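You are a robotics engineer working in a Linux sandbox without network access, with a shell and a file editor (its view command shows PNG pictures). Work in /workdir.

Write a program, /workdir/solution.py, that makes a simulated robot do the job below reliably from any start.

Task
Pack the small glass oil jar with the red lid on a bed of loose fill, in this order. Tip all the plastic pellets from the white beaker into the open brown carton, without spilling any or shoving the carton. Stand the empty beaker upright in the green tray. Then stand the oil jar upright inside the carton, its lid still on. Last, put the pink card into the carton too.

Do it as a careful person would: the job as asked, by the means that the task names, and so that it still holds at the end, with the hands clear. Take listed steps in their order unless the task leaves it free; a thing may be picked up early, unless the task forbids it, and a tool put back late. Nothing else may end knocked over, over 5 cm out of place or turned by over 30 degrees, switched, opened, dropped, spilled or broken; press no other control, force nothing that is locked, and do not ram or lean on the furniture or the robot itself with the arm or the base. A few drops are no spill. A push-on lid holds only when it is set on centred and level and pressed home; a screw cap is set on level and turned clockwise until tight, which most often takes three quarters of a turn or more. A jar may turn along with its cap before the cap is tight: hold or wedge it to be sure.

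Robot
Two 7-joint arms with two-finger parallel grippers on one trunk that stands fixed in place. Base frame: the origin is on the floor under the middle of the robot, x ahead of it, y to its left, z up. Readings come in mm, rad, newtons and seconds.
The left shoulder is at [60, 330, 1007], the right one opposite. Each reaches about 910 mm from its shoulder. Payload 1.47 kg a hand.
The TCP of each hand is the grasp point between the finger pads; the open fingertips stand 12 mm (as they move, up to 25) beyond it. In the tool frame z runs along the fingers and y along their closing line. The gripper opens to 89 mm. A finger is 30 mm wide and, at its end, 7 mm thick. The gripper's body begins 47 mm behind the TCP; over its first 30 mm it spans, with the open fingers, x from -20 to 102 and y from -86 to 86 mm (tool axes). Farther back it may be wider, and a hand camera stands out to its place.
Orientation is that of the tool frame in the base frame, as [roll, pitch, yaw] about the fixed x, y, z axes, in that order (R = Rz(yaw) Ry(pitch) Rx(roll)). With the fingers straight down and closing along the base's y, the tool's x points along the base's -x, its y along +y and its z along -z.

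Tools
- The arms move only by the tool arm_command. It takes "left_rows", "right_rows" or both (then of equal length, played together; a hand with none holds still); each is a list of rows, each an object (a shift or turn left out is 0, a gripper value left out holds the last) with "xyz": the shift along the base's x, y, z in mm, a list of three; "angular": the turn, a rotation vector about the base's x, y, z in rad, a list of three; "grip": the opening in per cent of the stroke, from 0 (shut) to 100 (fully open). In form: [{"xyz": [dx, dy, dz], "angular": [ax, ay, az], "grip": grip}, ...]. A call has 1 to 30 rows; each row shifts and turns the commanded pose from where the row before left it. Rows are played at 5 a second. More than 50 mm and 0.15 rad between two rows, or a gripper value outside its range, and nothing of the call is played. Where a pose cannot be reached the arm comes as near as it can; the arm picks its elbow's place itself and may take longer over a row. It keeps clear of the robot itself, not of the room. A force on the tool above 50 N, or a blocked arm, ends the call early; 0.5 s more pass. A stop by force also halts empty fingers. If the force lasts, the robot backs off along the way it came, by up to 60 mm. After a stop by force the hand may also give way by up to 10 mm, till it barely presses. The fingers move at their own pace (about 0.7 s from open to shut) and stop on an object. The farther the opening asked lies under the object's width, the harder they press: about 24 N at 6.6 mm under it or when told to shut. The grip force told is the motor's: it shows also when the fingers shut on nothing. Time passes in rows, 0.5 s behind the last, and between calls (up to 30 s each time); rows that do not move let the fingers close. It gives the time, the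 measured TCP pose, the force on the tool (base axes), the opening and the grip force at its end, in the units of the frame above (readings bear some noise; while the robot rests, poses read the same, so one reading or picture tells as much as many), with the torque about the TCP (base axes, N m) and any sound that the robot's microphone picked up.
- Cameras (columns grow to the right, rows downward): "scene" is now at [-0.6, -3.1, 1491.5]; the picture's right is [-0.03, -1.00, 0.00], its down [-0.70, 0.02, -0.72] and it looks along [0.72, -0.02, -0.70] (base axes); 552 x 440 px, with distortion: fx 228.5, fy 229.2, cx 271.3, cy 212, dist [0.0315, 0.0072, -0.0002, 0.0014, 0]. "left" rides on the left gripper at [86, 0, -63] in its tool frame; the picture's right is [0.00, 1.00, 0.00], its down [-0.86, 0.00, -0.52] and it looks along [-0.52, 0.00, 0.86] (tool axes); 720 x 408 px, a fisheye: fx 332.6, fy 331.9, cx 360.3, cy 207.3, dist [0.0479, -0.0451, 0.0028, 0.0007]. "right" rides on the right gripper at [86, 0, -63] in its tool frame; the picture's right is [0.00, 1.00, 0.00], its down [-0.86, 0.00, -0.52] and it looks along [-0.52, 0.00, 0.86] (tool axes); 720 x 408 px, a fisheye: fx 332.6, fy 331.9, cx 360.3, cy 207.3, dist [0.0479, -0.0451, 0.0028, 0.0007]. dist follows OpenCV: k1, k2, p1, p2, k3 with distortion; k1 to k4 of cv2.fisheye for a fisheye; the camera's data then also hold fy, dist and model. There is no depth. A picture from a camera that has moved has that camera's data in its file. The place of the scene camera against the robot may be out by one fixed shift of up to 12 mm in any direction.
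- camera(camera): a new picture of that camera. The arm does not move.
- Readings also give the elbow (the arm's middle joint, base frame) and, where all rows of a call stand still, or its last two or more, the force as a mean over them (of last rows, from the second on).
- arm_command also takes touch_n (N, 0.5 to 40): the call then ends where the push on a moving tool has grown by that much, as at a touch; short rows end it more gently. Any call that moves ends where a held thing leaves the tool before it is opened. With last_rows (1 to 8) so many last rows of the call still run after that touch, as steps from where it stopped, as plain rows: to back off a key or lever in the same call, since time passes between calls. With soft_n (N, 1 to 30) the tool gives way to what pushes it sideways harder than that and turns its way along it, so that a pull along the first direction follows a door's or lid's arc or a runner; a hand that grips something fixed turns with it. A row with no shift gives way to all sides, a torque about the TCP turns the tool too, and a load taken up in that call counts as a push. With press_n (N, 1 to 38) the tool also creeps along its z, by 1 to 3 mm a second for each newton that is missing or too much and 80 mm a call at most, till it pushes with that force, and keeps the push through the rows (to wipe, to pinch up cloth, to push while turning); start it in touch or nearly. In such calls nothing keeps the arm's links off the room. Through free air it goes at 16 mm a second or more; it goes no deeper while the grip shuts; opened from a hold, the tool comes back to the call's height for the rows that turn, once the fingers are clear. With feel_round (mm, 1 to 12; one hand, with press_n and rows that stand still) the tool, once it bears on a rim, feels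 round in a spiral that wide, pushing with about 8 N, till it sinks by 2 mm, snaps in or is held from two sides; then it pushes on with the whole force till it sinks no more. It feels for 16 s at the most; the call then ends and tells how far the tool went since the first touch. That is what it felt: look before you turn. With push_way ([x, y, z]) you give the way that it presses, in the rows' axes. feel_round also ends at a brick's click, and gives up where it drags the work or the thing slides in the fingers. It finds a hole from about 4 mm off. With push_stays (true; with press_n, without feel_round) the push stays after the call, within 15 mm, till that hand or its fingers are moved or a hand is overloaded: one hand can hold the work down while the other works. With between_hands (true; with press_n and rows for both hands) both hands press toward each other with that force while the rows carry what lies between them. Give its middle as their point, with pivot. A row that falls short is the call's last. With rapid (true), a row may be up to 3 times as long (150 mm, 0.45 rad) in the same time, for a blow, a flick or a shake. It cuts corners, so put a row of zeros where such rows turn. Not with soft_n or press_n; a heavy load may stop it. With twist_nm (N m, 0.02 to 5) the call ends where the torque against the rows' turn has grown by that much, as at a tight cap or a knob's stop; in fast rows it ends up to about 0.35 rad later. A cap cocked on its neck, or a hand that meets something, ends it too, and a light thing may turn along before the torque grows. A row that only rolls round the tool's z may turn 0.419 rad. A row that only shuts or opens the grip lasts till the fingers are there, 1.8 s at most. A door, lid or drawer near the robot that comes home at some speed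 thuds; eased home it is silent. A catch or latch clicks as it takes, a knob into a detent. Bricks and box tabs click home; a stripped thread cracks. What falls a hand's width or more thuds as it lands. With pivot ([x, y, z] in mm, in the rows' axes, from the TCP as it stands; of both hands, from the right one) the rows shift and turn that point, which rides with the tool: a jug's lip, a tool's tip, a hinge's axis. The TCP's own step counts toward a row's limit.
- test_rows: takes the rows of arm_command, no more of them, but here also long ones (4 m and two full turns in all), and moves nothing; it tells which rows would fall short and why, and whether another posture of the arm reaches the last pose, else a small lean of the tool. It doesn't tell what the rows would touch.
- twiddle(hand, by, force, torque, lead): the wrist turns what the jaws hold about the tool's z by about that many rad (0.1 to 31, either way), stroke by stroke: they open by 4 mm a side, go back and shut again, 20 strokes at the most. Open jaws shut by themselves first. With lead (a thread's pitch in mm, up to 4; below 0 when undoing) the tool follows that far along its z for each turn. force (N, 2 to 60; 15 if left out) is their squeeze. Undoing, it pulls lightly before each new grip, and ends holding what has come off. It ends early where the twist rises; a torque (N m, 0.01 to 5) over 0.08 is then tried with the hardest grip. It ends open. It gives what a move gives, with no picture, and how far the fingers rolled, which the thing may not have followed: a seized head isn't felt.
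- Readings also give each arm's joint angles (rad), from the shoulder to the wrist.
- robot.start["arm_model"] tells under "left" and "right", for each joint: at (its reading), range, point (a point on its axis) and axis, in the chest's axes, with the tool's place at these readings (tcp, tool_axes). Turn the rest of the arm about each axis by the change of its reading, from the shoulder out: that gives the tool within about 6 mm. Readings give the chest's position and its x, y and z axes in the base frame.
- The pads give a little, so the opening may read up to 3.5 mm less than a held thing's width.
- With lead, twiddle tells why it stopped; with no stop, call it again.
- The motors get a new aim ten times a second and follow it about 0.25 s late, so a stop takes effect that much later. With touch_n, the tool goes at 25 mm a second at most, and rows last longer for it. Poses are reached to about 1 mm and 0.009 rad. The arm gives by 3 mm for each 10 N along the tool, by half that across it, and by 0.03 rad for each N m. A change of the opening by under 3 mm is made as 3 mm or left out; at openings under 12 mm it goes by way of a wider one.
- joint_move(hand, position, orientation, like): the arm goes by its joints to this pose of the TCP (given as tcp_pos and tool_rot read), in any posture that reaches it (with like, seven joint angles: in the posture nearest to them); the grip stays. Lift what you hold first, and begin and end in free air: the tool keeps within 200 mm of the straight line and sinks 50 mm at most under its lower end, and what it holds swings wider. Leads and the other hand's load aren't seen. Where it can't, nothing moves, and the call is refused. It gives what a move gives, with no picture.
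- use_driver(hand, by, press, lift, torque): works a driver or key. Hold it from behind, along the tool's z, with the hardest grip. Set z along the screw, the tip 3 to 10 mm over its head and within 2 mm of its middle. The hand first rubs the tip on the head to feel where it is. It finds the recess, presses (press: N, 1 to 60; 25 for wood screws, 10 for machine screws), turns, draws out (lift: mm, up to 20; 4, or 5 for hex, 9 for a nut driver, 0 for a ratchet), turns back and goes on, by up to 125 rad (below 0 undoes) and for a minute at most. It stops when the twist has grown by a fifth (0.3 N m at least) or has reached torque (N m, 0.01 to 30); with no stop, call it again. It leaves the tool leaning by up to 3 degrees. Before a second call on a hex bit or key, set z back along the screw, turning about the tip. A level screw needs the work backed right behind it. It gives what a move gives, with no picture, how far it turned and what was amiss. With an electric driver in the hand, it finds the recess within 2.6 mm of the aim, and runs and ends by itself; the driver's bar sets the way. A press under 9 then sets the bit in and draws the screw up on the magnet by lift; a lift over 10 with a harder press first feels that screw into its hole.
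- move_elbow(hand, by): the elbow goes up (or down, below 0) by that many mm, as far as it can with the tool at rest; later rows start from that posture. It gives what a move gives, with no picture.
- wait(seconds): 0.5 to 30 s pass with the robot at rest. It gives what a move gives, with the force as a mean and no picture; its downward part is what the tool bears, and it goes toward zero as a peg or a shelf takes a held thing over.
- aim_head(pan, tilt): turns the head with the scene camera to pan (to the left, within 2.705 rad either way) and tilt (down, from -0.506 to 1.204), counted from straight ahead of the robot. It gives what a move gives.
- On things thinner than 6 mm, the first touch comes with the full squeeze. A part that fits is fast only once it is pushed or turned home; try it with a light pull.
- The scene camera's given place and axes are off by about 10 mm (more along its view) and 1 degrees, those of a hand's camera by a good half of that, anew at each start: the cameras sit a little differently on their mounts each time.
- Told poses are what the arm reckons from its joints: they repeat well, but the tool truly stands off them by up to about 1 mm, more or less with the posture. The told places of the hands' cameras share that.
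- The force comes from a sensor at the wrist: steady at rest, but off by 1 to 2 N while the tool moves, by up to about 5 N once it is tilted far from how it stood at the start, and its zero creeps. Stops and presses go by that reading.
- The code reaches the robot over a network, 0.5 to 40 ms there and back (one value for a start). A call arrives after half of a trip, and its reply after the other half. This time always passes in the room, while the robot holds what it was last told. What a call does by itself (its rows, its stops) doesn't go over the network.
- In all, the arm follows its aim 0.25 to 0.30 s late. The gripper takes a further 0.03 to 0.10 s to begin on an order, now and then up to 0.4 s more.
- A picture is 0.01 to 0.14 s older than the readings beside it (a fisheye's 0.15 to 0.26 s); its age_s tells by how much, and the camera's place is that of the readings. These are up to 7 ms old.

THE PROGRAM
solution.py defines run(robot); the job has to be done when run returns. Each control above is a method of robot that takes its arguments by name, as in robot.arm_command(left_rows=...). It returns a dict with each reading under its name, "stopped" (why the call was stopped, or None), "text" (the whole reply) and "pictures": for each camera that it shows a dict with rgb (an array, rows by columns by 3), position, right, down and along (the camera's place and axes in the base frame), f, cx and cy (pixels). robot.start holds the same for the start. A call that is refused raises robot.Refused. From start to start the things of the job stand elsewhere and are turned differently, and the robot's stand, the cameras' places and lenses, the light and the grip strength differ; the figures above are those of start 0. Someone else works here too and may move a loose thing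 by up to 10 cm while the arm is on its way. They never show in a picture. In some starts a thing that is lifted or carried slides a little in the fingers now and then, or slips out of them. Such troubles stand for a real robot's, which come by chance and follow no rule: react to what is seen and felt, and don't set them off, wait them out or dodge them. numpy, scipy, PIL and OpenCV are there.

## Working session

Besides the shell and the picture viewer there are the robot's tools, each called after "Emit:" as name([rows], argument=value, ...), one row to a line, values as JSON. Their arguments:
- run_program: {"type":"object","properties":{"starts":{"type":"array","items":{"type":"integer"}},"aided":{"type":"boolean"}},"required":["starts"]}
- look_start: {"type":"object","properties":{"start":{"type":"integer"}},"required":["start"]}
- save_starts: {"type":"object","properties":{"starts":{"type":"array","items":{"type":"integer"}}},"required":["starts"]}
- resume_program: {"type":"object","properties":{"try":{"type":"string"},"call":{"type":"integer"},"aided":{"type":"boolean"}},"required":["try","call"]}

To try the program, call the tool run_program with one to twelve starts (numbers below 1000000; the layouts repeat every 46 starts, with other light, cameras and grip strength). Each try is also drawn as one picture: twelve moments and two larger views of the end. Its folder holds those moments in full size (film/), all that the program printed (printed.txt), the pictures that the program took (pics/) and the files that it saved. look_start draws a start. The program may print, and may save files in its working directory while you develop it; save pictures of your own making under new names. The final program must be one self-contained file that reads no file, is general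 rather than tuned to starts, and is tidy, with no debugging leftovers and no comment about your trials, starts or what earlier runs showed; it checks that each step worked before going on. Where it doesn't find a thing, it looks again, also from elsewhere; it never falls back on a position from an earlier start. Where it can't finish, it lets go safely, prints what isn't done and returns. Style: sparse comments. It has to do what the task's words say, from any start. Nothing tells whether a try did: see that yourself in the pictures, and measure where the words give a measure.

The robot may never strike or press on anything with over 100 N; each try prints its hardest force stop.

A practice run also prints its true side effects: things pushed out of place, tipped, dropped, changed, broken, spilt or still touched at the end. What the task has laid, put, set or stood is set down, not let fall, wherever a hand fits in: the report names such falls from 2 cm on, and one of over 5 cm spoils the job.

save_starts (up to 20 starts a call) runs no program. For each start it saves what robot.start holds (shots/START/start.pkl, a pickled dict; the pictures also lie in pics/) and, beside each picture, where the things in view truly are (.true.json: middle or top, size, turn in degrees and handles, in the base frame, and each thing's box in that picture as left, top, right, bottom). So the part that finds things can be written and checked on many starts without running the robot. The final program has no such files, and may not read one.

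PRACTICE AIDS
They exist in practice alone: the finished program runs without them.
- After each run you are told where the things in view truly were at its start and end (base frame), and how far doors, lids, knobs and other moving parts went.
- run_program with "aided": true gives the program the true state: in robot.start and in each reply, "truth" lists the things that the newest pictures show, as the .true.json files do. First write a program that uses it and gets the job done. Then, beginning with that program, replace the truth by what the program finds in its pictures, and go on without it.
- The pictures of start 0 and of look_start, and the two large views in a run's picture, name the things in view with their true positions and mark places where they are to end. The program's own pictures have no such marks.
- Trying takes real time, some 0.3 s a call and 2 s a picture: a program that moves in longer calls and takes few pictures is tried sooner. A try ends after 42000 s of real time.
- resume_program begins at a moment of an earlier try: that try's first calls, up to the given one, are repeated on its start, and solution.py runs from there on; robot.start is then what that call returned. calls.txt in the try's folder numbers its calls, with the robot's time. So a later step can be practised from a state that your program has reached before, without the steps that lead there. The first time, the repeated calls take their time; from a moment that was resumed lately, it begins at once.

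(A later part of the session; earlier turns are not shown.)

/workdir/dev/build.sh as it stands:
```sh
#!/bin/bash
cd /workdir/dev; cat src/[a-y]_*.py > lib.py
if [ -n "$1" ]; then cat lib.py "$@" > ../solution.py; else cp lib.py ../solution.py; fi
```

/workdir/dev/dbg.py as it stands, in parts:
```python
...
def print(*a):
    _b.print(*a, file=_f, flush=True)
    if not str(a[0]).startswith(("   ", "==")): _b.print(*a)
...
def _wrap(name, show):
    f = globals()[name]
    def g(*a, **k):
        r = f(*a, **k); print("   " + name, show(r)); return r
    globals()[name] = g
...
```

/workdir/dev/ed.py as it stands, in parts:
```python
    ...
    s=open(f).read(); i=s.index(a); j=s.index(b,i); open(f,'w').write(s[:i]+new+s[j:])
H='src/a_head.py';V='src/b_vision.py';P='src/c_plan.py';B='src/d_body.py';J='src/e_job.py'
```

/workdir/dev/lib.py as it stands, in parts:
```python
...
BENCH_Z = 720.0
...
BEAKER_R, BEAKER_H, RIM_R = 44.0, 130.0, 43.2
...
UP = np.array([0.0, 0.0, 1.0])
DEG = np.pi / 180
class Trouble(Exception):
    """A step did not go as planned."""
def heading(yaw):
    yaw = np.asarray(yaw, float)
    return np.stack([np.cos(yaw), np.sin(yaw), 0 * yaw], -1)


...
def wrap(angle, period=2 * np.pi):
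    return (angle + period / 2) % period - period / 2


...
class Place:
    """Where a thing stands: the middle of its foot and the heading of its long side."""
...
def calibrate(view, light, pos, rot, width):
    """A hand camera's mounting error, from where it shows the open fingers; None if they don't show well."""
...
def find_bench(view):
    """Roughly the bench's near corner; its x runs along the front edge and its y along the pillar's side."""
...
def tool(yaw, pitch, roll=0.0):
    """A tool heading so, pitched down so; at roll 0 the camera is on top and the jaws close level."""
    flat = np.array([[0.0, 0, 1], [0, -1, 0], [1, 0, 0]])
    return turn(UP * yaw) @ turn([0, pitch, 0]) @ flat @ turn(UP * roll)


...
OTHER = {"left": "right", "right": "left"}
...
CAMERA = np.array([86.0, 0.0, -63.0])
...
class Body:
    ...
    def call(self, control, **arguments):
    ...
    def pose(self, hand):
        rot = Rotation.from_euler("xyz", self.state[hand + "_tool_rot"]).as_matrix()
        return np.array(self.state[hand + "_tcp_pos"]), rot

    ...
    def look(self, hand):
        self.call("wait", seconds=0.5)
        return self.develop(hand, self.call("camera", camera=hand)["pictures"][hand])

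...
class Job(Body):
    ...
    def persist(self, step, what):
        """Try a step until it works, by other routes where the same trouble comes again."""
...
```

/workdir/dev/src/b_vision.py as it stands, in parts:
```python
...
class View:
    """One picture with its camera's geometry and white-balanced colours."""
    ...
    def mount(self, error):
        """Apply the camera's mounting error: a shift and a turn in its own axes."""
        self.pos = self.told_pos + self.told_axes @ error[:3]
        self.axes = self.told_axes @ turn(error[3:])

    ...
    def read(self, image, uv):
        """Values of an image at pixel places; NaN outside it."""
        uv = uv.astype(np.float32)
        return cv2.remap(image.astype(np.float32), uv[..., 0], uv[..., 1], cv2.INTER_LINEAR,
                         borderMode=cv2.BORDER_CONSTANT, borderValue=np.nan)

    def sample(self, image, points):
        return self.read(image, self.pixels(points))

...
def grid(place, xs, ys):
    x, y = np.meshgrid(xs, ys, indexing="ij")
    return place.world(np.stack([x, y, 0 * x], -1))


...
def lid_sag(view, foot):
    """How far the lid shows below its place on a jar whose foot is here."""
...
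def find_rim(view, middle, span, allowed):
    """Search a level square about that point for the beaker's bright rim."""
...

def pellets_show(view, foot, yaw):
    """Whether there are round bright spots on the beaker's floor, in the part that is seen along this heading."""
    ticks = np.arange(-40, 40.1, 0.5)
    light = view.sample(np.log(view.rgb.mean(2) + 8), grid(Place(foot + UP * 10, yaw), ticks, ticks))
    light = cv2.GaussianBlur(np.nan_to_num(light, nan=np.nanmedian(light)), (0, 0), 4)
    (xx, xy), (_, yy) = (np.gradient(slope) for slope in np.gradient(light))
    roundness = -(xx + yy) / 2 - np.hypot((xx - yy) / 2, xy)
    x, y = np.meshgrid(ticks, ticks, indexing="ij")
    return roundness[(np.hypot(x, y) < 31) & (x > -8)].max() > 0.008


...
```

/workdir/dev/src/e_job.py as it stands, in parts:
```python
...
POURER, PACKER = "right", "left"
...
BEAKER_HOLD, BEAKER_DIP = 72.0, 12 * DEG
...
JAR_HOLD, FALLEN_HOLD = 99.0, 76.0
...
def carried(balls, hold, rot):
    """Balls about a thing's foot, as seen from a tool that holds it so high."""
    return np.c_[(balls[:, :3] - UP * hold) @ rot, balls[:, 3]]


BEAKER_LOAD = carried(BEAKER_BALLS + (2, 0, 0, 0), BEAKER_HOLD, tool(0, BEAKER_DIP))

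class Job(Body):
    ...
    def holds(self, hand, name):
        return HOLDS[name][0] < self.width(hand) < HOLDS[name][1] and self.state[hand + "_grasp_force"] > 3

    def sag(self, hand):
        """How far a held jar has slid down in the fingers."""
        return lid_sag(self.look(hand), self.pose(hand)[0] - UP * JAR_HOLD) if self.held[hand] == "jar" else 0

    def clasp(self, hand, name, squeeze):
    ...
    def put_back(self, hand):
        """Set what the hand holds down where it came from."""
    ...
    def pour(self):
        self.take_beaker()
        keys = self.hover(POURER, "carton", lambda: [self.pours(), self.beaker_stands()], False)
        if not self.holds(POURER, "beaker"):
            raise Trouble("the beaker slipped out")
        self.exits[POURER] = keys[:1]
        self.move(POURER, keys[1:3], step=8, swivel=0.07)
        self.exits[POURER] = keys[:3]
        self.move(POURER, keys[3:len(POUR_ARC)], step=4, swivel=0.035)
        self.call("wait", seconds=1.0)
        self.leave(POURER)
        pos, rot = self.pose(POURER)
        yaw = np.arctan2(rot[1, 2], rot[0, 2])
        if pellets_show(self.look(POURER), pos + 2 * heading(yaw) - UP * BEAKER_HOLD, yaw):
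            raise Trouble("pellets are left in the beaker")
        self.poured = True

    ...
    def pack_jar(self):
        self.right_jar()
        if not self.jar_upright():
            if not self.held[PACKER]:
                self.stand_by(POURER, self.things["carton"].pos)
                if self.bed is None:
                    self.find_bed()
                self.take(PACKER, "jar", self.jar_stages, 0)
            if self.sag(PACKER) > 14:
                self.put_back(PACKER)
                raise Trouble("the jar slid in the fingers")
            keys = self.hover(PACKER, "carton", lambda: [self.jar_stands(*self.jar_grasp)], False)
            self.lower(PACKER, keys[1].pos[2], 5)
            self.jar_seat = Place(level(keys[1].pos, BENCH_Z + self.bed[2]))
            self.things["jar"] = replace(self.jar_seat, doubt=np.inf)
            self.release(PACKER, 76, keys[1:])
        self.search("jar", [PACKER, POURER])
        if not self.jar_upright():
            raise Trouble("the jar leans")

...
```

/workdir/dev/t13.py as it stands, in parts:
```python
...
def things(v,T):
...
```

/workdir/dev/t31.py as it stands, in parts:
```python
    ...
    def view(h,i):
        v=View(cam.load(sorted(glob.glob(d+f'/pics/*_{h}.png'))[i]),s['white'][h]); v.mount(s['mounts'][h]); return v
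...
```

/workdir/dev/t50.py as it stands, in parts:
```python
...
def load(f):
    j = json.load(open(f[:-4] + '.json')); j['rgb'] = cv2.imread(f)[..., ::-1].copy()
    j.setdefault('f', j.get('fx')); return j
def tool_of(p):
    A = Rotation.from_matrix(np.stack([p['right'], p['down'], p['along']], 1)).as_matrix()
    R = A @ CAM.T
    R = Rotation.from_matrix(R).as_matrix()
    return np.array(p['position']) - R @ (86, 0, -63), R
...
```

View /tmp/a.png

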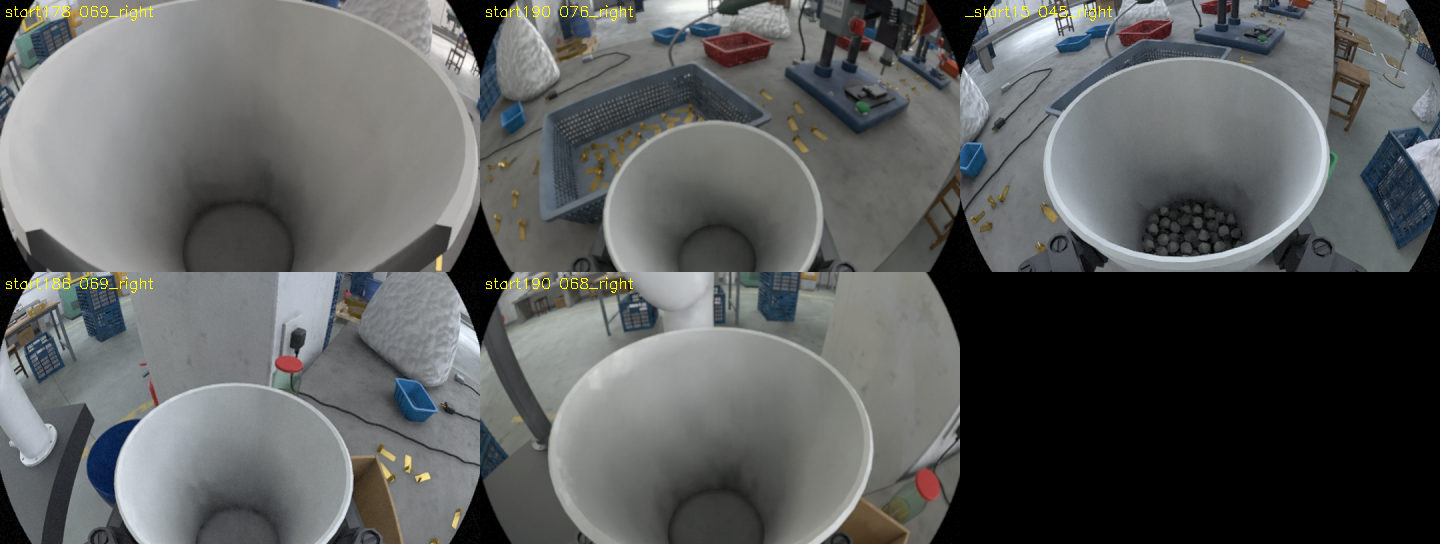

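```bash
cd /workdir/dev; cp -r src src_v7; python - <<'E'
def sub(path, old, new):
    s = open(path).read(); assert s.count(old) == 1, (path, old, s.count(old)); open(path, 'w').write(s.replace(old, new))
sub('src/b_vision.py', '''def pellets_show(view''', '''def rim_sag(view, foot):
    """How far the rim shows below its place on a beaker whose foot is here."""
    sags = np.arange(-30, 50, 2)
    scores = [find_rim(view, foot + UP * (BEAKER_H - sag), 4, lambda points: True)[1] for sag in sags]
    return sags[np.argmax(scores)] if max(scores) > 0.012 else 0


def pellets_show(view''')
J = 'src/e_job.py'
sub(J, '''BEAKER_LOAD = carried(''', '''BEAKER_FOOT = (2, 0, -BEAKER_HOLD) @ tool(0, BEAKER_DIP)
BEAKER_LOAD = carried(''')
sub(J, '''        """How far a held jar has slid down in the fingers."""
        return lid_sag(self.look(hand), self.pose(hand)[0] - UP * JAR_HOLD) if self.held[hand] == "jar" else 0
''', '''        """How far a held beaker or jar has slid down in the fingers."""
        pos, rot = self.pose(hand)
        if self.held[hand] == "beaker":
            return rim_sag(self.look(hand), pos + rot @ BEAKER_FOOT)
        return lid_sag(self.look(hand), pos - UP * JAR_HOLD) if self.held[hand] == "jar" else 0

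    def check_hold(self, hand):
        """Make sure that the thing is still held; if it has slid far, put it back to be taken anew."""
        name = self.held[hand]
        if not self.holds(hand, name):
            raise Trouble(f"the {name} slipped out")
        if abs(self.sag(hand)) > 14:
            self.put_back(hand)
            raise Trouble(f"the {name} slid in the fingers")
''')
sub(J, '''        if not self.holds(POURER, "beaker"):
            raise Trouble("the beaker slipped out")
        self.exits[POURER] = keys[:1]
''', '''        self.check_hold(POURER)
        self.exits[POURER] = keys[:1]
''')
sub(J, '''        yaw = np.arctan2(rot[1, 2], rot[0, 2])
        if pellets_show(self.look(POURER), pos + 2 * heading(yaw) - UP * BEAKER_HOLD, yaw):
''', '''        view, foot = self.look(POURER), pos + rot @ BEAKER_FOOT
        if pellets_show(view, foot - UP * rim_sag(view, foot), np.arctan2(rot[1, 2], rot[0, 2])):
''')
sub(J, '''            if self.sag(PACKER) > 14:
                self.put_back(PACKER)
                raise Trouble("the jar slid in the fingers")
''', '''            self.check_hold(PACKER)
''')
E
./build.sh; cat > t52.py <<'E'
from t50 import *
import pickle
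def roundness(view, foot, yaw):
    ticks = np.arange(-40, 40.1, 0.5)
    light = view.sample(np.log(view.rgb.mean(2) + 8), grid(Place(foot + UP * 10, yaw), ticks, ticks))
    light = cv2.GaussianBlur(np.nan_to_num(light, nan=np.nanmedian(light)), (0, 0), 4)
    (xx, xy), (_, yy) = (np.gradient(slope) for slope in np.gradient(light))
    r = -(xx + yy) / 2 - np.hypot((xx - yy) / 2, xy)
    x, y = np.meshgrid(ticks, ticks, indexing="ij")
    return r[(np.hypot(x, y) < 31) & (x > -8)].max()
held = {l.split()[0] for l in open('t51.txt') if float(l.split()[4]) > 0.02} | {'059_start178/pics/069_right.png'}
for f, white, e in pickle.load(open('held_beaker.pkl', 'rb')):
    if f[8:] not in held: continue
    p = load(f); pos, R = tool_of(p); v = View(p, white)
    if e is not None: v.mount(e)
    yaw = np.arctan2(R[1, 2], R[0, 2]); foot = pos + R @ BEAKER_FOOT
    s = rim_sag(v, foot)
    print(f[8:], s, f'{roundness(v, foot, yaw):.4f} {roundness(v, foot - UP * s, yaw):.4f}')
E
python t52.py > t52.txt; awk '{printf "%.3f\n",$4}' t52.txt | sort | uniq -c | tr '\n' ' '; echo; awk '$2>5||$2<-5' t52.txt | tail -40
```

```text
     36 0.001     159 0.002       7 0.003       1 0.007       2 0.008       2 0.009       1 0.013       1 0.014       4 0.015       6 0.016      15 0.017      10 0.018       3 0.019       1 0.020       3 0.021       1 0.022 
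022_start8/pics/043_right.png -6 0.0147 0.0157
022_start8/pics/049_right.png -6 0.0162 0.0167
022_start8/pics/062_right.png -8 0.0020 0.0024
022_start8/pics/069_right.png -8 0.0013 0.0016
023_start11/pics/071_right.png -8 0.0019 0.0020
023_start13/pics/071_right.png -8 0.0016 0.0019
027_start25/pics/066_right.png -16 0.0011 0.0014
027_start32/pics/066_right.png -8 0.0013 0.0016
035_start34/pics/065_right.png -6 0.0015 0.0016
035_start35/pics/066_right.png 14 0.0023 0.0018
035_start40/pics/066_right.png -8 0.0013 0.0015
035_start42/pics/067_right.png 18 0.0016 0.0021
036_start33/pics/072_right.png 12 0.0014 0.0013
037_start15/pics/066_right.png 12 0.0016 0.0016
039_start111/pics/067_right.png -6 0.0013 0.0015
044_start122/pics/070_right.png -6 0.0016 0.0017
048_start249/pics/067_right.png -6 0.0014 0.0015
049_start127/pics/067_right.png 10 0.0017 0.0017
049_start128/pics/069_right.png 8 0.0018 0.0017
049_start129/pics/067_right.png -12 0.0014 0.0016
055_start160/pics/067_right.png 10 0.0023 0.0023
056_start149/pics/068_right.png 12 0.0016 0.0016
056_start150/pics/068_right.png -12 0.0010 0.0012
058_start158/pics/067_right.png 10 0.0017 0.0015
058_start162/pics/068_right.png -6 0.0013 0.0012
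058_start164/pics/067_right.png -8 0.0018 0.0019
059_start171/pics/070_right.png 12 0.0014 0.0015
059_start174/pics/068_right.png -6 0.0016 0.0017
059_start178/pics/069_right.png -26 0.0007 0.0013
059_start179/pics/072_right.png 10 0.0026 0.0025
061_start178/pics/069_right.png -12 0.0012 0.0013
064_start186/pics/069_right.png 22 0.0019 0.0018
064_start190/pics/068_right.png -10 0.0011 0.0015
064_start191/pics/068_right.png 10 0.0017 0.0017
065_start190/pics/076_right.png 36 0.0019 0.0014
```

```bash
cd /workdir/dev; cat > x21.py <<'E'
def run(robot):
    import json
    class R:
        start = dict(robot.start, pictures=_pk.load(open("/workdir/shots/0/start.pkl", "rb"))["pictures"])
    def load(f):
        j = json.load(open(f[:-4] + '.json')); j['rgb'] = cv2.imread(f)[..., ::-1].copy(); j.setdefault('f', j.get('fx')); return j
    d = "/workdir/runs/064_start190/pics/"
    R.start["pictures"] = {k: load(d + f"000_{k}.png") for k in ("left", "right", "scene")}
    if "arm_model" not in R.start: R.start["arm_model"] = _pk.load(open("/workdir/shots/6/start.pkl", "rb"))["arm_model"]
    job = Job(R); job.robot = robot
    job.call("wait", seconds=0.5)
    job.aims = {h: job.pose(h) for h in OTHER}
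    job.bench = find_bench(View(R.start["pictures"]["scene"])); job.leeway = 20.0
    CAM = np.array([[0,1,0],[-0.856,0,-0.517],[-0.517,0,0.856]]).T
    for h in OTHER:
        p = R.start["pictures"][h]; v = View(p)
        A = Rotation.from_matrix(v.told_axes @ CAM.T).as_matrix()
        job.mounts[h] = calibrate(v, v.light, v.told_pos - A @ CAMERA, A, 88.8)
    for n, (x, y, a) in dict(carton=(407, 84, -97), tray=(860, -455, -67), jar=(535, 286, 0), card=(509, -148, -152), beaker=(629, -230, 0)).items():
        job.things[n] = Place(np.array([x, y, BENCH_Z]), wrap(a * DEG, np.pi), 8.0)
    job.jar_home = job.things["jar"].pos
    job.poured = True; job.held[POURER] = "beaker"
    for s in (job.stand_beaker, job.pack_jar, job.pack_card, job.inspect):
        job.persist(s, s.__name__)
    print("Done.")
E
cat >> dbg.py <<'E'
_wrap("rim_sag", lambda r: r)
E
./build.sh dbg.py x21.py
```

```text
(no output)
```

Emit:
resume_program(try="064_start190", call=58, aided=true)

```text
start 190: the program ran to its end; ended at 356 s after 147 calls; force stops 0; side effects: none; picture: runs/066_start190/film.png
truly, at the start (base frame, mm): pellet beaker middle [629.0, -230.0, 785.0], turned 172.0 degrees; packing carton middle [407.0, 84.0, 780.0], turned -97.0 degrees; tray middle [860.0, -455.0, 737.0], turned -67.0 degrees; oil jar middle [535.0, 286.0, 782.0], turned -33.0 degrees; lot card middle [509.0, -148.0, 721.0], turned -152.0 degrees; lid middle [535.0, 286.0, 849.0], turned -33.0 degrees
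truly, at the end (base frame, mm): pellet beaker middle [873.0, -451.0, 789.0], turned 98.0 degrees; packing carton middle [407.0, 84.0, 780.0], turned -97.0 degrees; tray middle [860.0, -455.0, 737.0], turned -67.0 degrees; oil jar middle [410.0, 149.0, 798.0], turned -58.0 degrees; lot card middle [378.0, 20.0, 731.0], turned 78.0 degrees; lid middle [410.0, 149.0, 864.0], turned -58.0 degrees
While pack_jar: stopped in row 5 (left hand): the held thing left the tool; the commanded pose is now the measured one.
While pack_card: the card was moved.
Done.
```

```bash
cd /workdir/dev; grep -vE "^   (plan|look|grip|find_edge)" ../runs/066_start190/dbg.txt | cut -c1-170 | head -50; cat > x22.py <<'E'
_sag = Job.sag
_once = []
def _s(self, hand):
    r = _sag(self, hand)
    if self.held[hand] == "beaker" and not _once:
        _once.append(1); return 15
    return r
Job.sag = _s
E
./build.sh dbg.py x22.py
```

```text
   step stand_beaker at call 1
   INHAND 2 beaker [-31.7   0.1  14.9] tilt 5 tooltilt -12 0 w 86.1
   rim_sag 28
   stop 9 arm_command stopped in row 26 (right hand): TOUCH [([0.8, 0.1, 0.8], [0.02, 0.03, -0.02], [858.3, -455.9, 825.9])]
   rise beaker 29.9
   release beaker [([858.0, -456.0, 796.0], 12), ([790.0, -482.0, 812.0], 12), ([790.0, -482.0, 952.0], 12)]
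   INHAND 10 beaker [-32.7   0.5  22.8] tilt 0 tooltilt -12 0 w 88.9
   step pack_jar at call 14
   JM 16 right from [-0.14, 0.3, -0.28, 1.75, 1.67, 1.17, -1.26] like [-0.28, -0.03, -0.08, 1.84, 1.24, 1.37, -0.34] got [-0.09, -0.04, -0.26, 1.85, 1.24, 1.36, -0.34]
   INHAND 33 jar [ 1.7 -0.3 37.5] tilt 0 tooltilt -90 0 w 55.1
   INHAND 34 jar [  0.7   4.5 125.7] tilt 0 tooltilt -90 0 w 0.0
   stop 34 arm_command stopped in row 5 (left hand): the held thing left the tool [([-0.2, 0.1, -0.1], [0.0, -0.02, -0.01], [534.2, 288.1, 907.7])]
While pack_jar: stopped in row 5 (left hand): the held thing left the tool; the commanded pose is now the measured one.
   INHAND 52 jar [ 1.4 -0.1 36.5] tilt 0 tooltilt -90 0 w 54.9
   lid_sag 0
   lid_sag 0
   stop 62 arm_command stopped in row 26 (left hand): TOUCH [([-0.2, 0.1, 1.6], [0.02, -0.04, 0.01], [409.8, 149.2, 832.9])]
   rise jar 0.9
   release jar [([409.0, 149.0, 832.0], 90), ([409.0, 149.0, 902.0], 90), ([409.0, 149.0, 972.0], 90)]
   INHAND 63 jar [ 1.1 -0.8 34. ] tilt 0 tooltilt -90 0 w 76.4
   step pack_card at call 67
   MOVED 79 arm_command card [ 54. -24.   0.] to [ 563. -172.  721.] tilt 0 yaw -153.0
   MOVED 80 arm_command card [ 35. -15.   0.] to [ 598. -187.  721.] tilt 0 yaw -151.0
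While pack_card: the card was moved.
   stop 98 arm_command stopped in row 8 (right hand): TOUCH [([-0.1, 0.4, 0.8], [-0.06, -0.02, 0.01], [608.6, -175.1, 747.5])]
   MOVED 100 arm_command card [-63. -68.   0.] to [ 535. -255.  721.] tilt 0 yaw -150.0
   pinch [127.0, 76.0, -90.0, 30.0] 0 [-51.4  -0.  110.3] 2.59 card [469.1  14.7   0. ]
   INHAND 115 card [-18.5   0.6  54.9] tilt 0 tooltilt 0 90 w 2.3
   INHAND 119 card [-18.4   0.5  59.7] tilt 100 tooltilt -79 -10 w 2.3
   JM 119 right from [-1.26, 0.26, 1.33, 1.94, 0.55, 0.88, 1.92] like [-0.52, 0.03, 1.42, 1.77, -0.15, 1.21, 1.72] got [-0.33, 0.02, 1.23, 1.77, -0.14, 1.21, 1.71]
   INHAND 120 card [-18.3   0.6  62.8] tilt 62 tooltilt -50 28 w 2.3
   stop 124 arm_command stopped in row 21 (right hand): TOUCH [([0.2, 0.2, 0.8], [-0.01, 0.0, 0.0], [349.4, 25.3, 838.5])]
   rise card 7.6
   release card [([349.0, 25.0, 831.0], 50), ([362.0, 87.0, 792.0], 75), ([362.0, 87.0, 992.0], 75)]
   INHAND 125 card [-16.8  -6.1  64.6] tilt 58 tooltilt -50 28 w 22.1
   MOVED 126 arm_command card [ 13.  22. -48.] to [377.  20. 731.] tilt 5 yaw 78.0
   step inspect at call 133
Done.
```

Emit:
run_program(starts=[276,277,278], aided=true)

```text
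start 276: the program ran to its end; ended at 385 s after 227 calls; force stops 0; side effects: none; picture: runs/067_start276/film.png
truly, at the start (base frame, mm): pellet beaker middle [657.0, -101.0, 785.0], turned 110.0 degrees; packing carton middle [508.0, 130.0, 780.0], turned -138.0 degrees; tray middle [803.0, -330.0, 737.0], turned 161.0 degrees; oil jar middle [694.0, 299.0, 782.0], turned 63.0 degrees; lot card middle [591.0, -205.0, 721.0], turned -41.0 degrees
truly, at the end (base frame, mm): pellet beaker middle [805.0, -323.0, 789.0], turned 63.0 degrees; packing carton middle [508.0, 130.0, 780.0], turned -138.0 degrees; tray middle [803.0, -330.0, 737.0], turned 161.0 degrees; oil jar middle [556.0, 178.0, 798.0], turned 49.0 degrees; lot card middle [430.0, 89.0, 729.0], turned 136.0 degrees; lid middle [555.0, 178.0, 864.0], turned 49.0 degrees
While tipping the pellets into the carton: the beaker slid in the fingers.
While putting the card into the carton: the jaws missed the card.
Done.

start 277: the program ran to its end; ended at 415 s after 241 calls; force stops 0; side effects: none; picture: runs/067_start277/film.png
truly, at the start (base frame, mm): pellet beaker middle [666.0, 28.0, 785.0], turned 16.0 degrees; packing carton middle [469.0, 206.0, 780.0], turned -122.0 degrees; tray middle [783.0, -252.0, 737.0], turned 102.0 degrees; oil jar middle [741.0, 369.0, 782.0], turned -30.0 degrees; lot card middle [509.0, -14.0, 721.0], turned -135.0 degrees
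truly, at the end (base frame, mm): pellet beaker middle [787.0, -253.0, 789.0], turned -20.0 degrees; packing carton middle [469.0, 206.0, 780.0], turned -122.0 degrees; tray middle [783.0, -252.0, 737.0], turned 102.0 degrees; oil jar middle [494.0, 266.0, 798.0], turned -13.0 degrees; lot card middle [469.0, 167.0, 733.0], turned 177.0 degrees; lid middle [494.0, 265.0, 864.0], turned -13.0 degrees
While tipping the pellets into the carton: the beaker slid in the fingers.
While tipping the pellets into the carton: the beaker slid in the fingers.
While putting the card into the carton: the card was moved.
Done.

start 278: the program ran to its end; ended at 396 s after 232 calls; force stops 0; side effects: none; picture: runs/067_start278/film.png
truly, at the start (base frame, mm): pellet beaker middle [692.0, -154.0, 785.0], turned -120.0 degrees; packing carton middle [542.0, 91.0, 780.0], turned -11.0 degrees; tray middle [805.0, -407.0, 737.0], turned 152.0 degrees; oil jar middle [636.0, 368.0, 782.0], turned 0.0 degrees; lot card middle [591.0, -199.0, 721.0], turned -37.0 degrees
truly, at the end (base frame, mm): pellet beaker middle [810.0, -409.0, 789.0], turned -158.0 degrees; packing carton middle [542.0, 91.0, 780.0], turned -11.0 degrees; tray middle [805.0, -407.0, 737.0], turned 152.0 degrees; oil jar middle [596.0, 86.0, 798.0], turned -74.0 degrees; lot card middle [472.0, 122.0, 726.0], turned 75.0 degrees; lid middle [596.0, 87.0, 865.0], turned -74.0 degrees; work lamp plug middle [677.0, 455.0, 860.0], turned 45.0 degrees
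While tipping the pellets into the carton: the beaker slid in the fingers.
While putting the card into the carton: the jaws missed the card.
Done.
```

```bash
cd /workdir/runs; for s in 276 277 278; do echo "--- $s"; grep -E "beaker|rim_sag" 067_start$s/dbg.txt | grep -v "look" | cut -c1-140; done; for s in 276 278; do echo "--- $s"; sed -n '/step pack_card/,$p' 067_start$s/dbg.txt | grep -vE "^   (plan|JM)" | cut -c1-190; done
```

```text
--- 276
   INHAND 40 beaker [-5.4  0.4  6.6] tilt 0 tooltilt -12 0 w 84.7
   rim_sag 0
   rim_sag 0
   rise beaker 0.2
   release beaker [([657.0, -104.0, 792.0], 12), ([658.0, -137.0, 799.0], 12), ([658.0, -176.0, 808.0], 12), ([659.0, -198.0, 938.0], 12)]
While tipping the pellets into the carton: the beaker slid in the fingers.
   rim_sag 2
   rim_sag 2
   step stand_beaker at call 86
   rim_sag 2
   rise beaker 0.9
   release beaker [([803.0, -329.0, 796.0], 12), ([752.0, -381.0, 812.0], 12), ([752.0, -381.0, 952.0], 12)]
--- 277
   INHAND 41 beaker [-6.5  0.7  4.3] tilt 0 tooltilt -12 0 w 85.1
   rim_sag -2
   rim_sag 0
   rise beaker -1.1
   release beaker [([666.0, 26.0, 792.0], 12), ([661.0, -6.0, 799.0], 12), ([654.0, -45.0, 808.0], 12), ([649.0, -66.0, 938.0], 12)]
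While tipping the pellets into the carton: the beaker slid in the fingers.
   INHAND 73 beaker [-20.9   0.5   6.8] tilt 2 tooltilt -12 0 w 85.9
   rim_sag 16
   rim_sag 14
   rise beaker 15.7
   release beaker [([669.0, 27.0, 792.0], 12), ([663.0, -6.0, 799.0], 12), ([657.0, -44.0, 808.0], 12), ([651.0, -66.0, 938.0], 12)]
While tipping the pellets into the carton: the beaker slid in the fingers.
   INHAND 103 beaker [-6.6  1.   5.8] tilt 0 tooltilt -12 0 w 84.7
   rim_sag 0
   rim_sag 2
   step stand_beaker at call 118
   rim_sag 2
   rise beaker 0.7
   release beaker [([784.0, -254.0, 796.0], 12), ([725.0, -297.0, 812.0], 12), ([725.0, -297.0, 952.0], 12)]
--- 278
   INHAND 42 beaker [-6.2 -0.1  5.7] tilt 0 tooltilt -12 0 w 85.2
   rim_sag 0
   rim_sag 0
   rise beaker 0.2
   release beaker [([692.0, -157.0, 792.0], 12), ([683.0, -190.0, 799.0], 12), ([673.0, -228.0, 808.0], 12), ([668.0, -248.0, 938.0], 12)]
While tipping the pellets into the carton: the beaker slid in the fingers.
   rim_sag 0
   rim_sag 2
   step stand_beaker at call 88
   rim_sag 2
   rise beaker 0.8
   release beaker [([805.0, -412.0, 796.0], 12), ([748.0, -458.0, 812.0], 12), ([748.0, -458.0, 952.0], 12)]
--- 276
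   step pack_card at call 135
   look 138 t=224 from [ 322. -394. 1218.] carton [-0.5  2.8] tray [2.4 0.7] beaker [-0.2 -1.2] jar [-0.9  0.6] tilt1 card [ 0.6 -0.7]
   grip 139 right 88.7 0.0 [-1.2, -0.7, 0.6] [353.9, -288.3, 1167.8]
   look 142 t=230 from [ 603. -197. 1054.] tray [-0.9  2.7] card [-0.3 -0. ]
   find_edge (np.float64(-45.25), 235.5)
   grip 143 right 0.0 23.1 [0.9, 0.6, 0.1] [577.0, -179.1, 937.4]
   look 148 t=244 from [ 608. -291.  827.] card [ 0.6 -0.4]
   stop 149 arm_command stopped in row 8 (right hand): TOUCH [([-0.6, -0.3, 0.4], [0.03, -0.1, 0.0], [601.6, -195.1, 746.6])]
   MOVED 151 arm_command card [-15. -14.   0.] to [ 576. -219.  721.] tilt 0 yaw -40.0
   grip 154 right 88.7 0.0 [-0.4, -0.3, 0.1] [583.3, -211.9, 894.3]
   look 157 t=258 from [ 604. -201. 1054.] tray [-0.  3.] beaker [-0.9  0.7] card [0.4 0.6]
   find_edge (np.float64(-45.0), 236.5)
   pinch [76.0, 127.0, 90.0, 15.0] 13 [18.5  0.  77.2] 2.07 card [452.4  15.2   0. ]
   grip 158 right 29.6 0.0 [0.8, 0.3, -0.1] [587.1, -160.9, 940.9]
   look 164 t=268 from [ 487. -363.  858.] card [0. 1.]
   MOVED 165 arm_command card [60. 27.  0.] to [ 635. -193.  721.] tilt 0 yaw -41.0
   grip 167 right 0.0 22.8 [-1.7, -2.9, 2.5] [514.6, -227.3, 721.6]
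   grip 168 right 30.0 0.0 [-1.5, -3.3, 3.3] [514.5, -226.9, 722.0]
While putting the card into the carton: the jaws missed the card.
   look 175 t=284 from [ 487. -362.  859.] card [0.3 1.4]
   grip 176 right 88.7 0.1 [0.2, -0.9, 2.3] [492.1, -241.8, 851.6]
   look 179 t=292 from [ 630. -188. 1055.] tray [0.1 2.8] beaker [-0.8 -0.1] card [-0.7 -1.1]
   find_edge (np.float64(-45.0), 234.5)
   grip 180 right 0.0 20.3 [-1.6, -1.2, 1.5] [627.5, -219.1, 938.2]
   look 185 t=308 from [ 573. -119.  827.] card [-0.3 -0.8]
   stop 186 arm_command stopped in row 9 (right hand): TOUCH [([-0.5, -0.7, 0.9], [0.09, -0.09, 0.0], [645.2, -182.1, 746.9])]
   MOVED 188 arm_command card [-40. -42.   0.] to [ 595. -235.  721.] tilt 0 yaw -41.0
   grip 191 right 88.7 0.1 [-0.6, -0.5, 0.2] [598.6, -230.0, 894.4]
   look 194 t=323 from [ 604. -216. 1054.] card [-0.1 -1.8]
   find_edge (np.float64(-45.25), 234.0)
   pinch [76.0, 127.0, 90.0, 15.0] 16 [18.5  0.  77.6] 1.54 card [478.4  17.8   0. ]
   grip 195 right 29.6 0.1 [-1.4, -1.4, 1.4] [619.6, -256.5, 940.9]
   look 198 t=332 from [ 503. -380.  860.] card [0.4 0.8]
   grip 201 right 2.5 25.0 [0.2, -1.1, 2.3] [531.3, -246.6, 723.0]
   MOVED 202 arm_command card [-14. -10.   1.] to [ 580. -246.  724.] tilt 1 yaw -41.0
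   MOVED 203 arm_command card [ 0.  0. -3.] to [ 580. -246.  721.] tilt 0 yaw -41.0
   grip 203 right 14.1 0.1 [0.3, -1.2, 2.4] [517.5, -255.4, 722.6]
   grip 205 right 2.5 24.9 [0.2, -0.9, 2.4] [530.6, -246.8, 723.1]
   INHAND 206 card [26.9 -0.3 41.9] tilt 0 tooltilt 0 -90 w 2.5
   look 210 t=356 from [ 321.  381. 1205.] carton [-0.5  2.8] jar [-0.9  0.6] tilt1
   stop 212 arm_command stopped in row 26 (right hand): TOUCH [([0.0, -1.0, 0.6], [0.12, -0.03, -0.07], [466.5, 67.9, 789.8])]
   rise card 1.2
   release card [([466.0, 68.0, 789.0], 63), ([498.0, 97.0, 778.0], 75), ([498.0, 97.0, 978.0], 75)]
   INHAND 213 card [25.9  5.9 41.2] tilt 59 tooltilt -63 -23 w 22.0
   grip 213 right 22.0 0.0 [-0.2, -1.1, 0.0] [465.7, 67.7, 789.7]
   MOVED 214 arm_command card [  3.   2. -27.] to [439.  91. 730.] tilt 8 yaw 129.0
   MOVED 215 arm_command card [-8. -2. -1.] to [431.  89. 729.] tilt 6 yaw 136.0
   grip 216 right 88.7 0.1 [-0.9, -0.6, 0.1] [498.0, 96.3, 979.0]
   look 219 t=376 from [ 500.  129. 1124.] carton [ 0.9 -0.6] jar [ 0.8 -0.4] tilt1 card [-0.7 -2.1] tilt6
   step inspect at call 223
   look 225 t=384 from [ 322. -393. 1218.] carton [ 0.9 -0.6] tray [0.1 2.8] beaker [-0.8 -0.1] jar [ 0.8 -0.4] tilt1
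   look 227 t=385 from [ 321.  381. 1205.] carton [ 0.9 -0.6] jar [ 0.8 -0.4] tilt1
Done.
--- 278
   step pack_card at call 137
   look 143 t=236 from [ 313. -383. 1208.] carton [-1.   0.6] tray [ 0.6 -2. ] beaker [-0.3 -1.2] jar [4.6 4. ] tilt1 card [-0.1 -0.5]
   grip 144 right 88.8 0.0 [-0.3, -0.3, -0.4] [361.3, -292.0, 1165.6]
   look 147 t=242 from [ 591. -208. 1043.] card [1.  0.2]
   find_edge (np.float64(-45.0), 186.8)
   grip 148 right 0.0 15.1 [-0.4, -0.2, -0.1] [570.8, -179.2, 936.4]
   look 153 t=256 from [ 597. -281.  816.] card [0.6 0. ]
   stop 154 arm_command stopped in row 8 (right hand): TOUCH [([-0.2, -0.2, 0.1], [0.04, -0.04, 0.0], [602.1, -188.8, 746.9])]
   MOVED 156 arm_command card [-48. -50.   0.] to [ 543. -249.  721.] tilt 0 yaw -35.0
   grip 159 right 88.8 0.0 [-0.5, -0.5, -0.2] [546.5, -244.7, 894.3]
   look 162 t=272 from [ 555. -237. 1044.] card [ 1.1 -0. ]
   find_edge (np.float64(-45.25), 186.8)
   pinch [76.0, 127.0, 90.0, 15.0] 15 [18.5  0.  77. ] 1.96 card [397.5  20.4   0. ]
   grip 163 right 30.0 0.0 [-0.3, -0.5, -0.1] [551.5, -192.2, 941.2]
   look 169 t=282 from [ 473. -391.  846.] card [-0.5  0.3]
   MOVED 170 arm_command card [92. 19.  0.] to [ 634. -231.  721.] tilt 0 yaw -37.0
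   stop 171 arm_command stopped in row 11 (right hand): TOUCH [([-0.7, -0.5, 0.0], [-0.01, 0.02, 0.02], [481.4, -264.0, 721.6])]
   grip 173 right 0.0 17.2 [-0.2, -0.2, 0.1] [480.3, -265.1, 721.7]
   grip 174 right 30.0 0.2 [-0.1, -0.1, 0.1] [480.3, -265.1, 721.7]
While putting the card into the carton: the jaws missed the card.
   look 181 t=299 from [ 472. -391.  846.] card [-2.3  1.3]
   grip 182 right 88.4 0.1 [-0.2, -0.3, -0.1] [461.8, -279.4, 851.8]
   look 185 t=306 from [ 639. -228. 1044.] beaker [-0.9 -0.2] card [-1.4 -0.5]
   find_edge (np.float64(-45.0), 184.6)
   grip 186 right 0.0 17.0 [-0.5, -0.4, -0.2] [622.6, -257.5, 937.0]
   look 191 t=320 from [ 650. -130.  817.] card [-0.5 -0.7]
   stop 192 arm_command stopped in row 8 (right hand): TOUCH [([-0.2, -0.2, 0.6], [0.04, -0.03, 0.01], [644.1, -221.1, 746.5])]
   MOVED 194 arm_command card [-53. -54.   0.] to [ 581. -285.  721.] tilt 0 yaw -36.0
   grip 197 right 88.8 0.0 [-0.3, -0.3, -0.3] [581.8, -283.0, 894.8]
   look 200 t=336 from [ 600. -264. 1044.] card [-0.4 -1.1]
   find_edge (np.float64(-45.25), 184.6)
   pinch [76.0, 127.0, 90.0, 15.0] 17 [18.5  0.  77. ] 1.46 card [448.8  22.9   0. ]
   grip 201 right 30.0 0.0 [-0.3, -0.3, -0.4] [598.5, -309.4, 941.4]
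   look 204 t=344 from [ 509. -426.  846.] card [-0.3  0.2]
   grip 207 right 2.4 17.4 [-0.4, -0.1, -0.2] [517.0, -300.9, 721.2]
   MOVED 208 arm_command card [-13. -11.   0.] to [ 567. -296.  722.] tilt 1 yaw -36.0
   grip 209 right 14.0 0.1 [0.0, 0.0, -0.1] [504.1, -311.6, 721.4]
   grip 211 right 2.4 17.4 [-0.2, -0.1, -0.2] [517.6, -300.4, 721.4]
   INHAND 212 card [27.5 -0.5 41.9] tilt 0 tooltilt 0 -90 w 2.4
   look 216 t=367 from [ 322.  385. 1208.] carton [-1.   0.6] jar [4.6 4. ] tilt1
   stop 218 arm_command stopped in row 24 (right hand): TOUCH [([-0.3, -0.4, 0.3], [0.1, -0.05, -0.04], [464.4, 87.3, 789.9])]
   rise card 1.8
   release card [([464.0, 86.0, 788.0], 63), ([507.0, 78.0, 778.0], 75), ([507.0, 78.0, 978.0], 75)]
   INHAND 219 card [27.8  5.9 42.2] tilt 59 tooltilt -63 -23 w 22.0
   grip 219 right 22.0 0.0 [-0.5, -0.2, -0.1] [464.4, 87.3, 790.0]
   MOVED 220 arm_command card [  8.  -4. -31.] to [472. 122. 726.] tilt 0 yaw 75.0
   grip 222 right 88.8 0.1 [-0.2, -0.3, -0.3] [507.1, 78.4, 980.3]
   look 225 t=387 from [ 546.   98. 1114.] carton [-0.6 -1.1] jar [1.2 0.2] tilt1 card [-2.2 -0.5]
   step inspect at call 228
   look 230 t=394 from [ 313. -383. 1209.] carton [-0.6 -1.1] tray [ 1.4 -2.3] beaker [-0.9 -0.2] jar [1.2 0.2] tilt1
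   look 232 t=396 from [ 322.  385. 1208.] carton [-0.6 -1.1] tray [ 1.4 -2.3] jar [1.2 0.2] tilt1
Done.
```

```bash
cd /workdir/dev && ./build.sh && cd .. && wc -l solution.py && grep -n "open(\|truth\|dbg\|imwrite\|pickle" solution.py; awk 'length>120' solution.py | wc -l; cp solution.py dev/sol_068.py; diff dev/sol_064.py solution.py
```

```text
1599 solution.py
0
351a352,358
> def rim_sag(view, foot):
>     """How far the rim shows below its place on a beaker whose foot is here."""
>     sags = np.arange(-30, 50, 2)
>     scores = [find_rim(view, foot + UP * (BEAKER_H - sag), 4, lambda points: True)[1] for sag in sags]
>     return sags[np.argmax(scores)] if max(scores) > 0.012 else 0
> 
> 
909a917
> BEAKER_FOOT = (2, 0, -BEAKER_HOLD) @ tool(0, BEAKER_DIP)
983,984c991,1004
<         """How far a held jar has slid down in the fingers."""
<         return lid_sag(self.look(hand), self.pose(hand)[0] - UP * JAR_HOLD) if self.held[hand] == "jar" else 0
---
>         """How far a held beaker or jar has slid down in the fingers."""
>         pos, rot = self.pose(hand)
>         if self.held[hand] == "beaker":
>             return rim_sag(self.look(hand), pos + rot @ BEAKER_FOOT)
>         return lid_sag(self.look(hand), pos - UP * JAR_HOLD) if self.held[hand] == "jar" else 0
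> 
>     def check_hold(self, hand):
>         """Make sure that the thing is still held; if it has slid far, put it back to be taken anew."""
>         name = self.held[hand]
>         if not self.holds(hand, name):
>             raise Trouble(f"the {name} slipped out")
>         if abs(self.sag(hand)) > 14:
>             self.put_back(hand)
>             raise Trouble(f"the {name} slid in the fingers")
1120,1121c1140
<         if not self.holds(POURER, "beaker"):
<             raise Trouble("the beaker slipped out")
---
>         self.check_hold(POURER)
1129,1130c1148,1149
<         yaw = np.arctan2(rot[1, 2], rot[0, 2])
<         if pellets_show(self.look(POURER), pos + 2 * heading(yaw) - UP * BEAKER_HOLD, yaw):
---
>         view, foot = self.look(POURER), pos + rot @ BEAKER_FOOT
>         if pellets_show(view, foot - UP * rim_sag(view, foot), np.arctan2(rot[1, 2], rot[0, 2])):
1295,1297c1314
<             if self.sag(PACKER) > 14:
<                 self.put_back(PACKER)
<                 raise Trouble("the jar slid in the fingers")
---
>             self.check_hold(PACKER)
```

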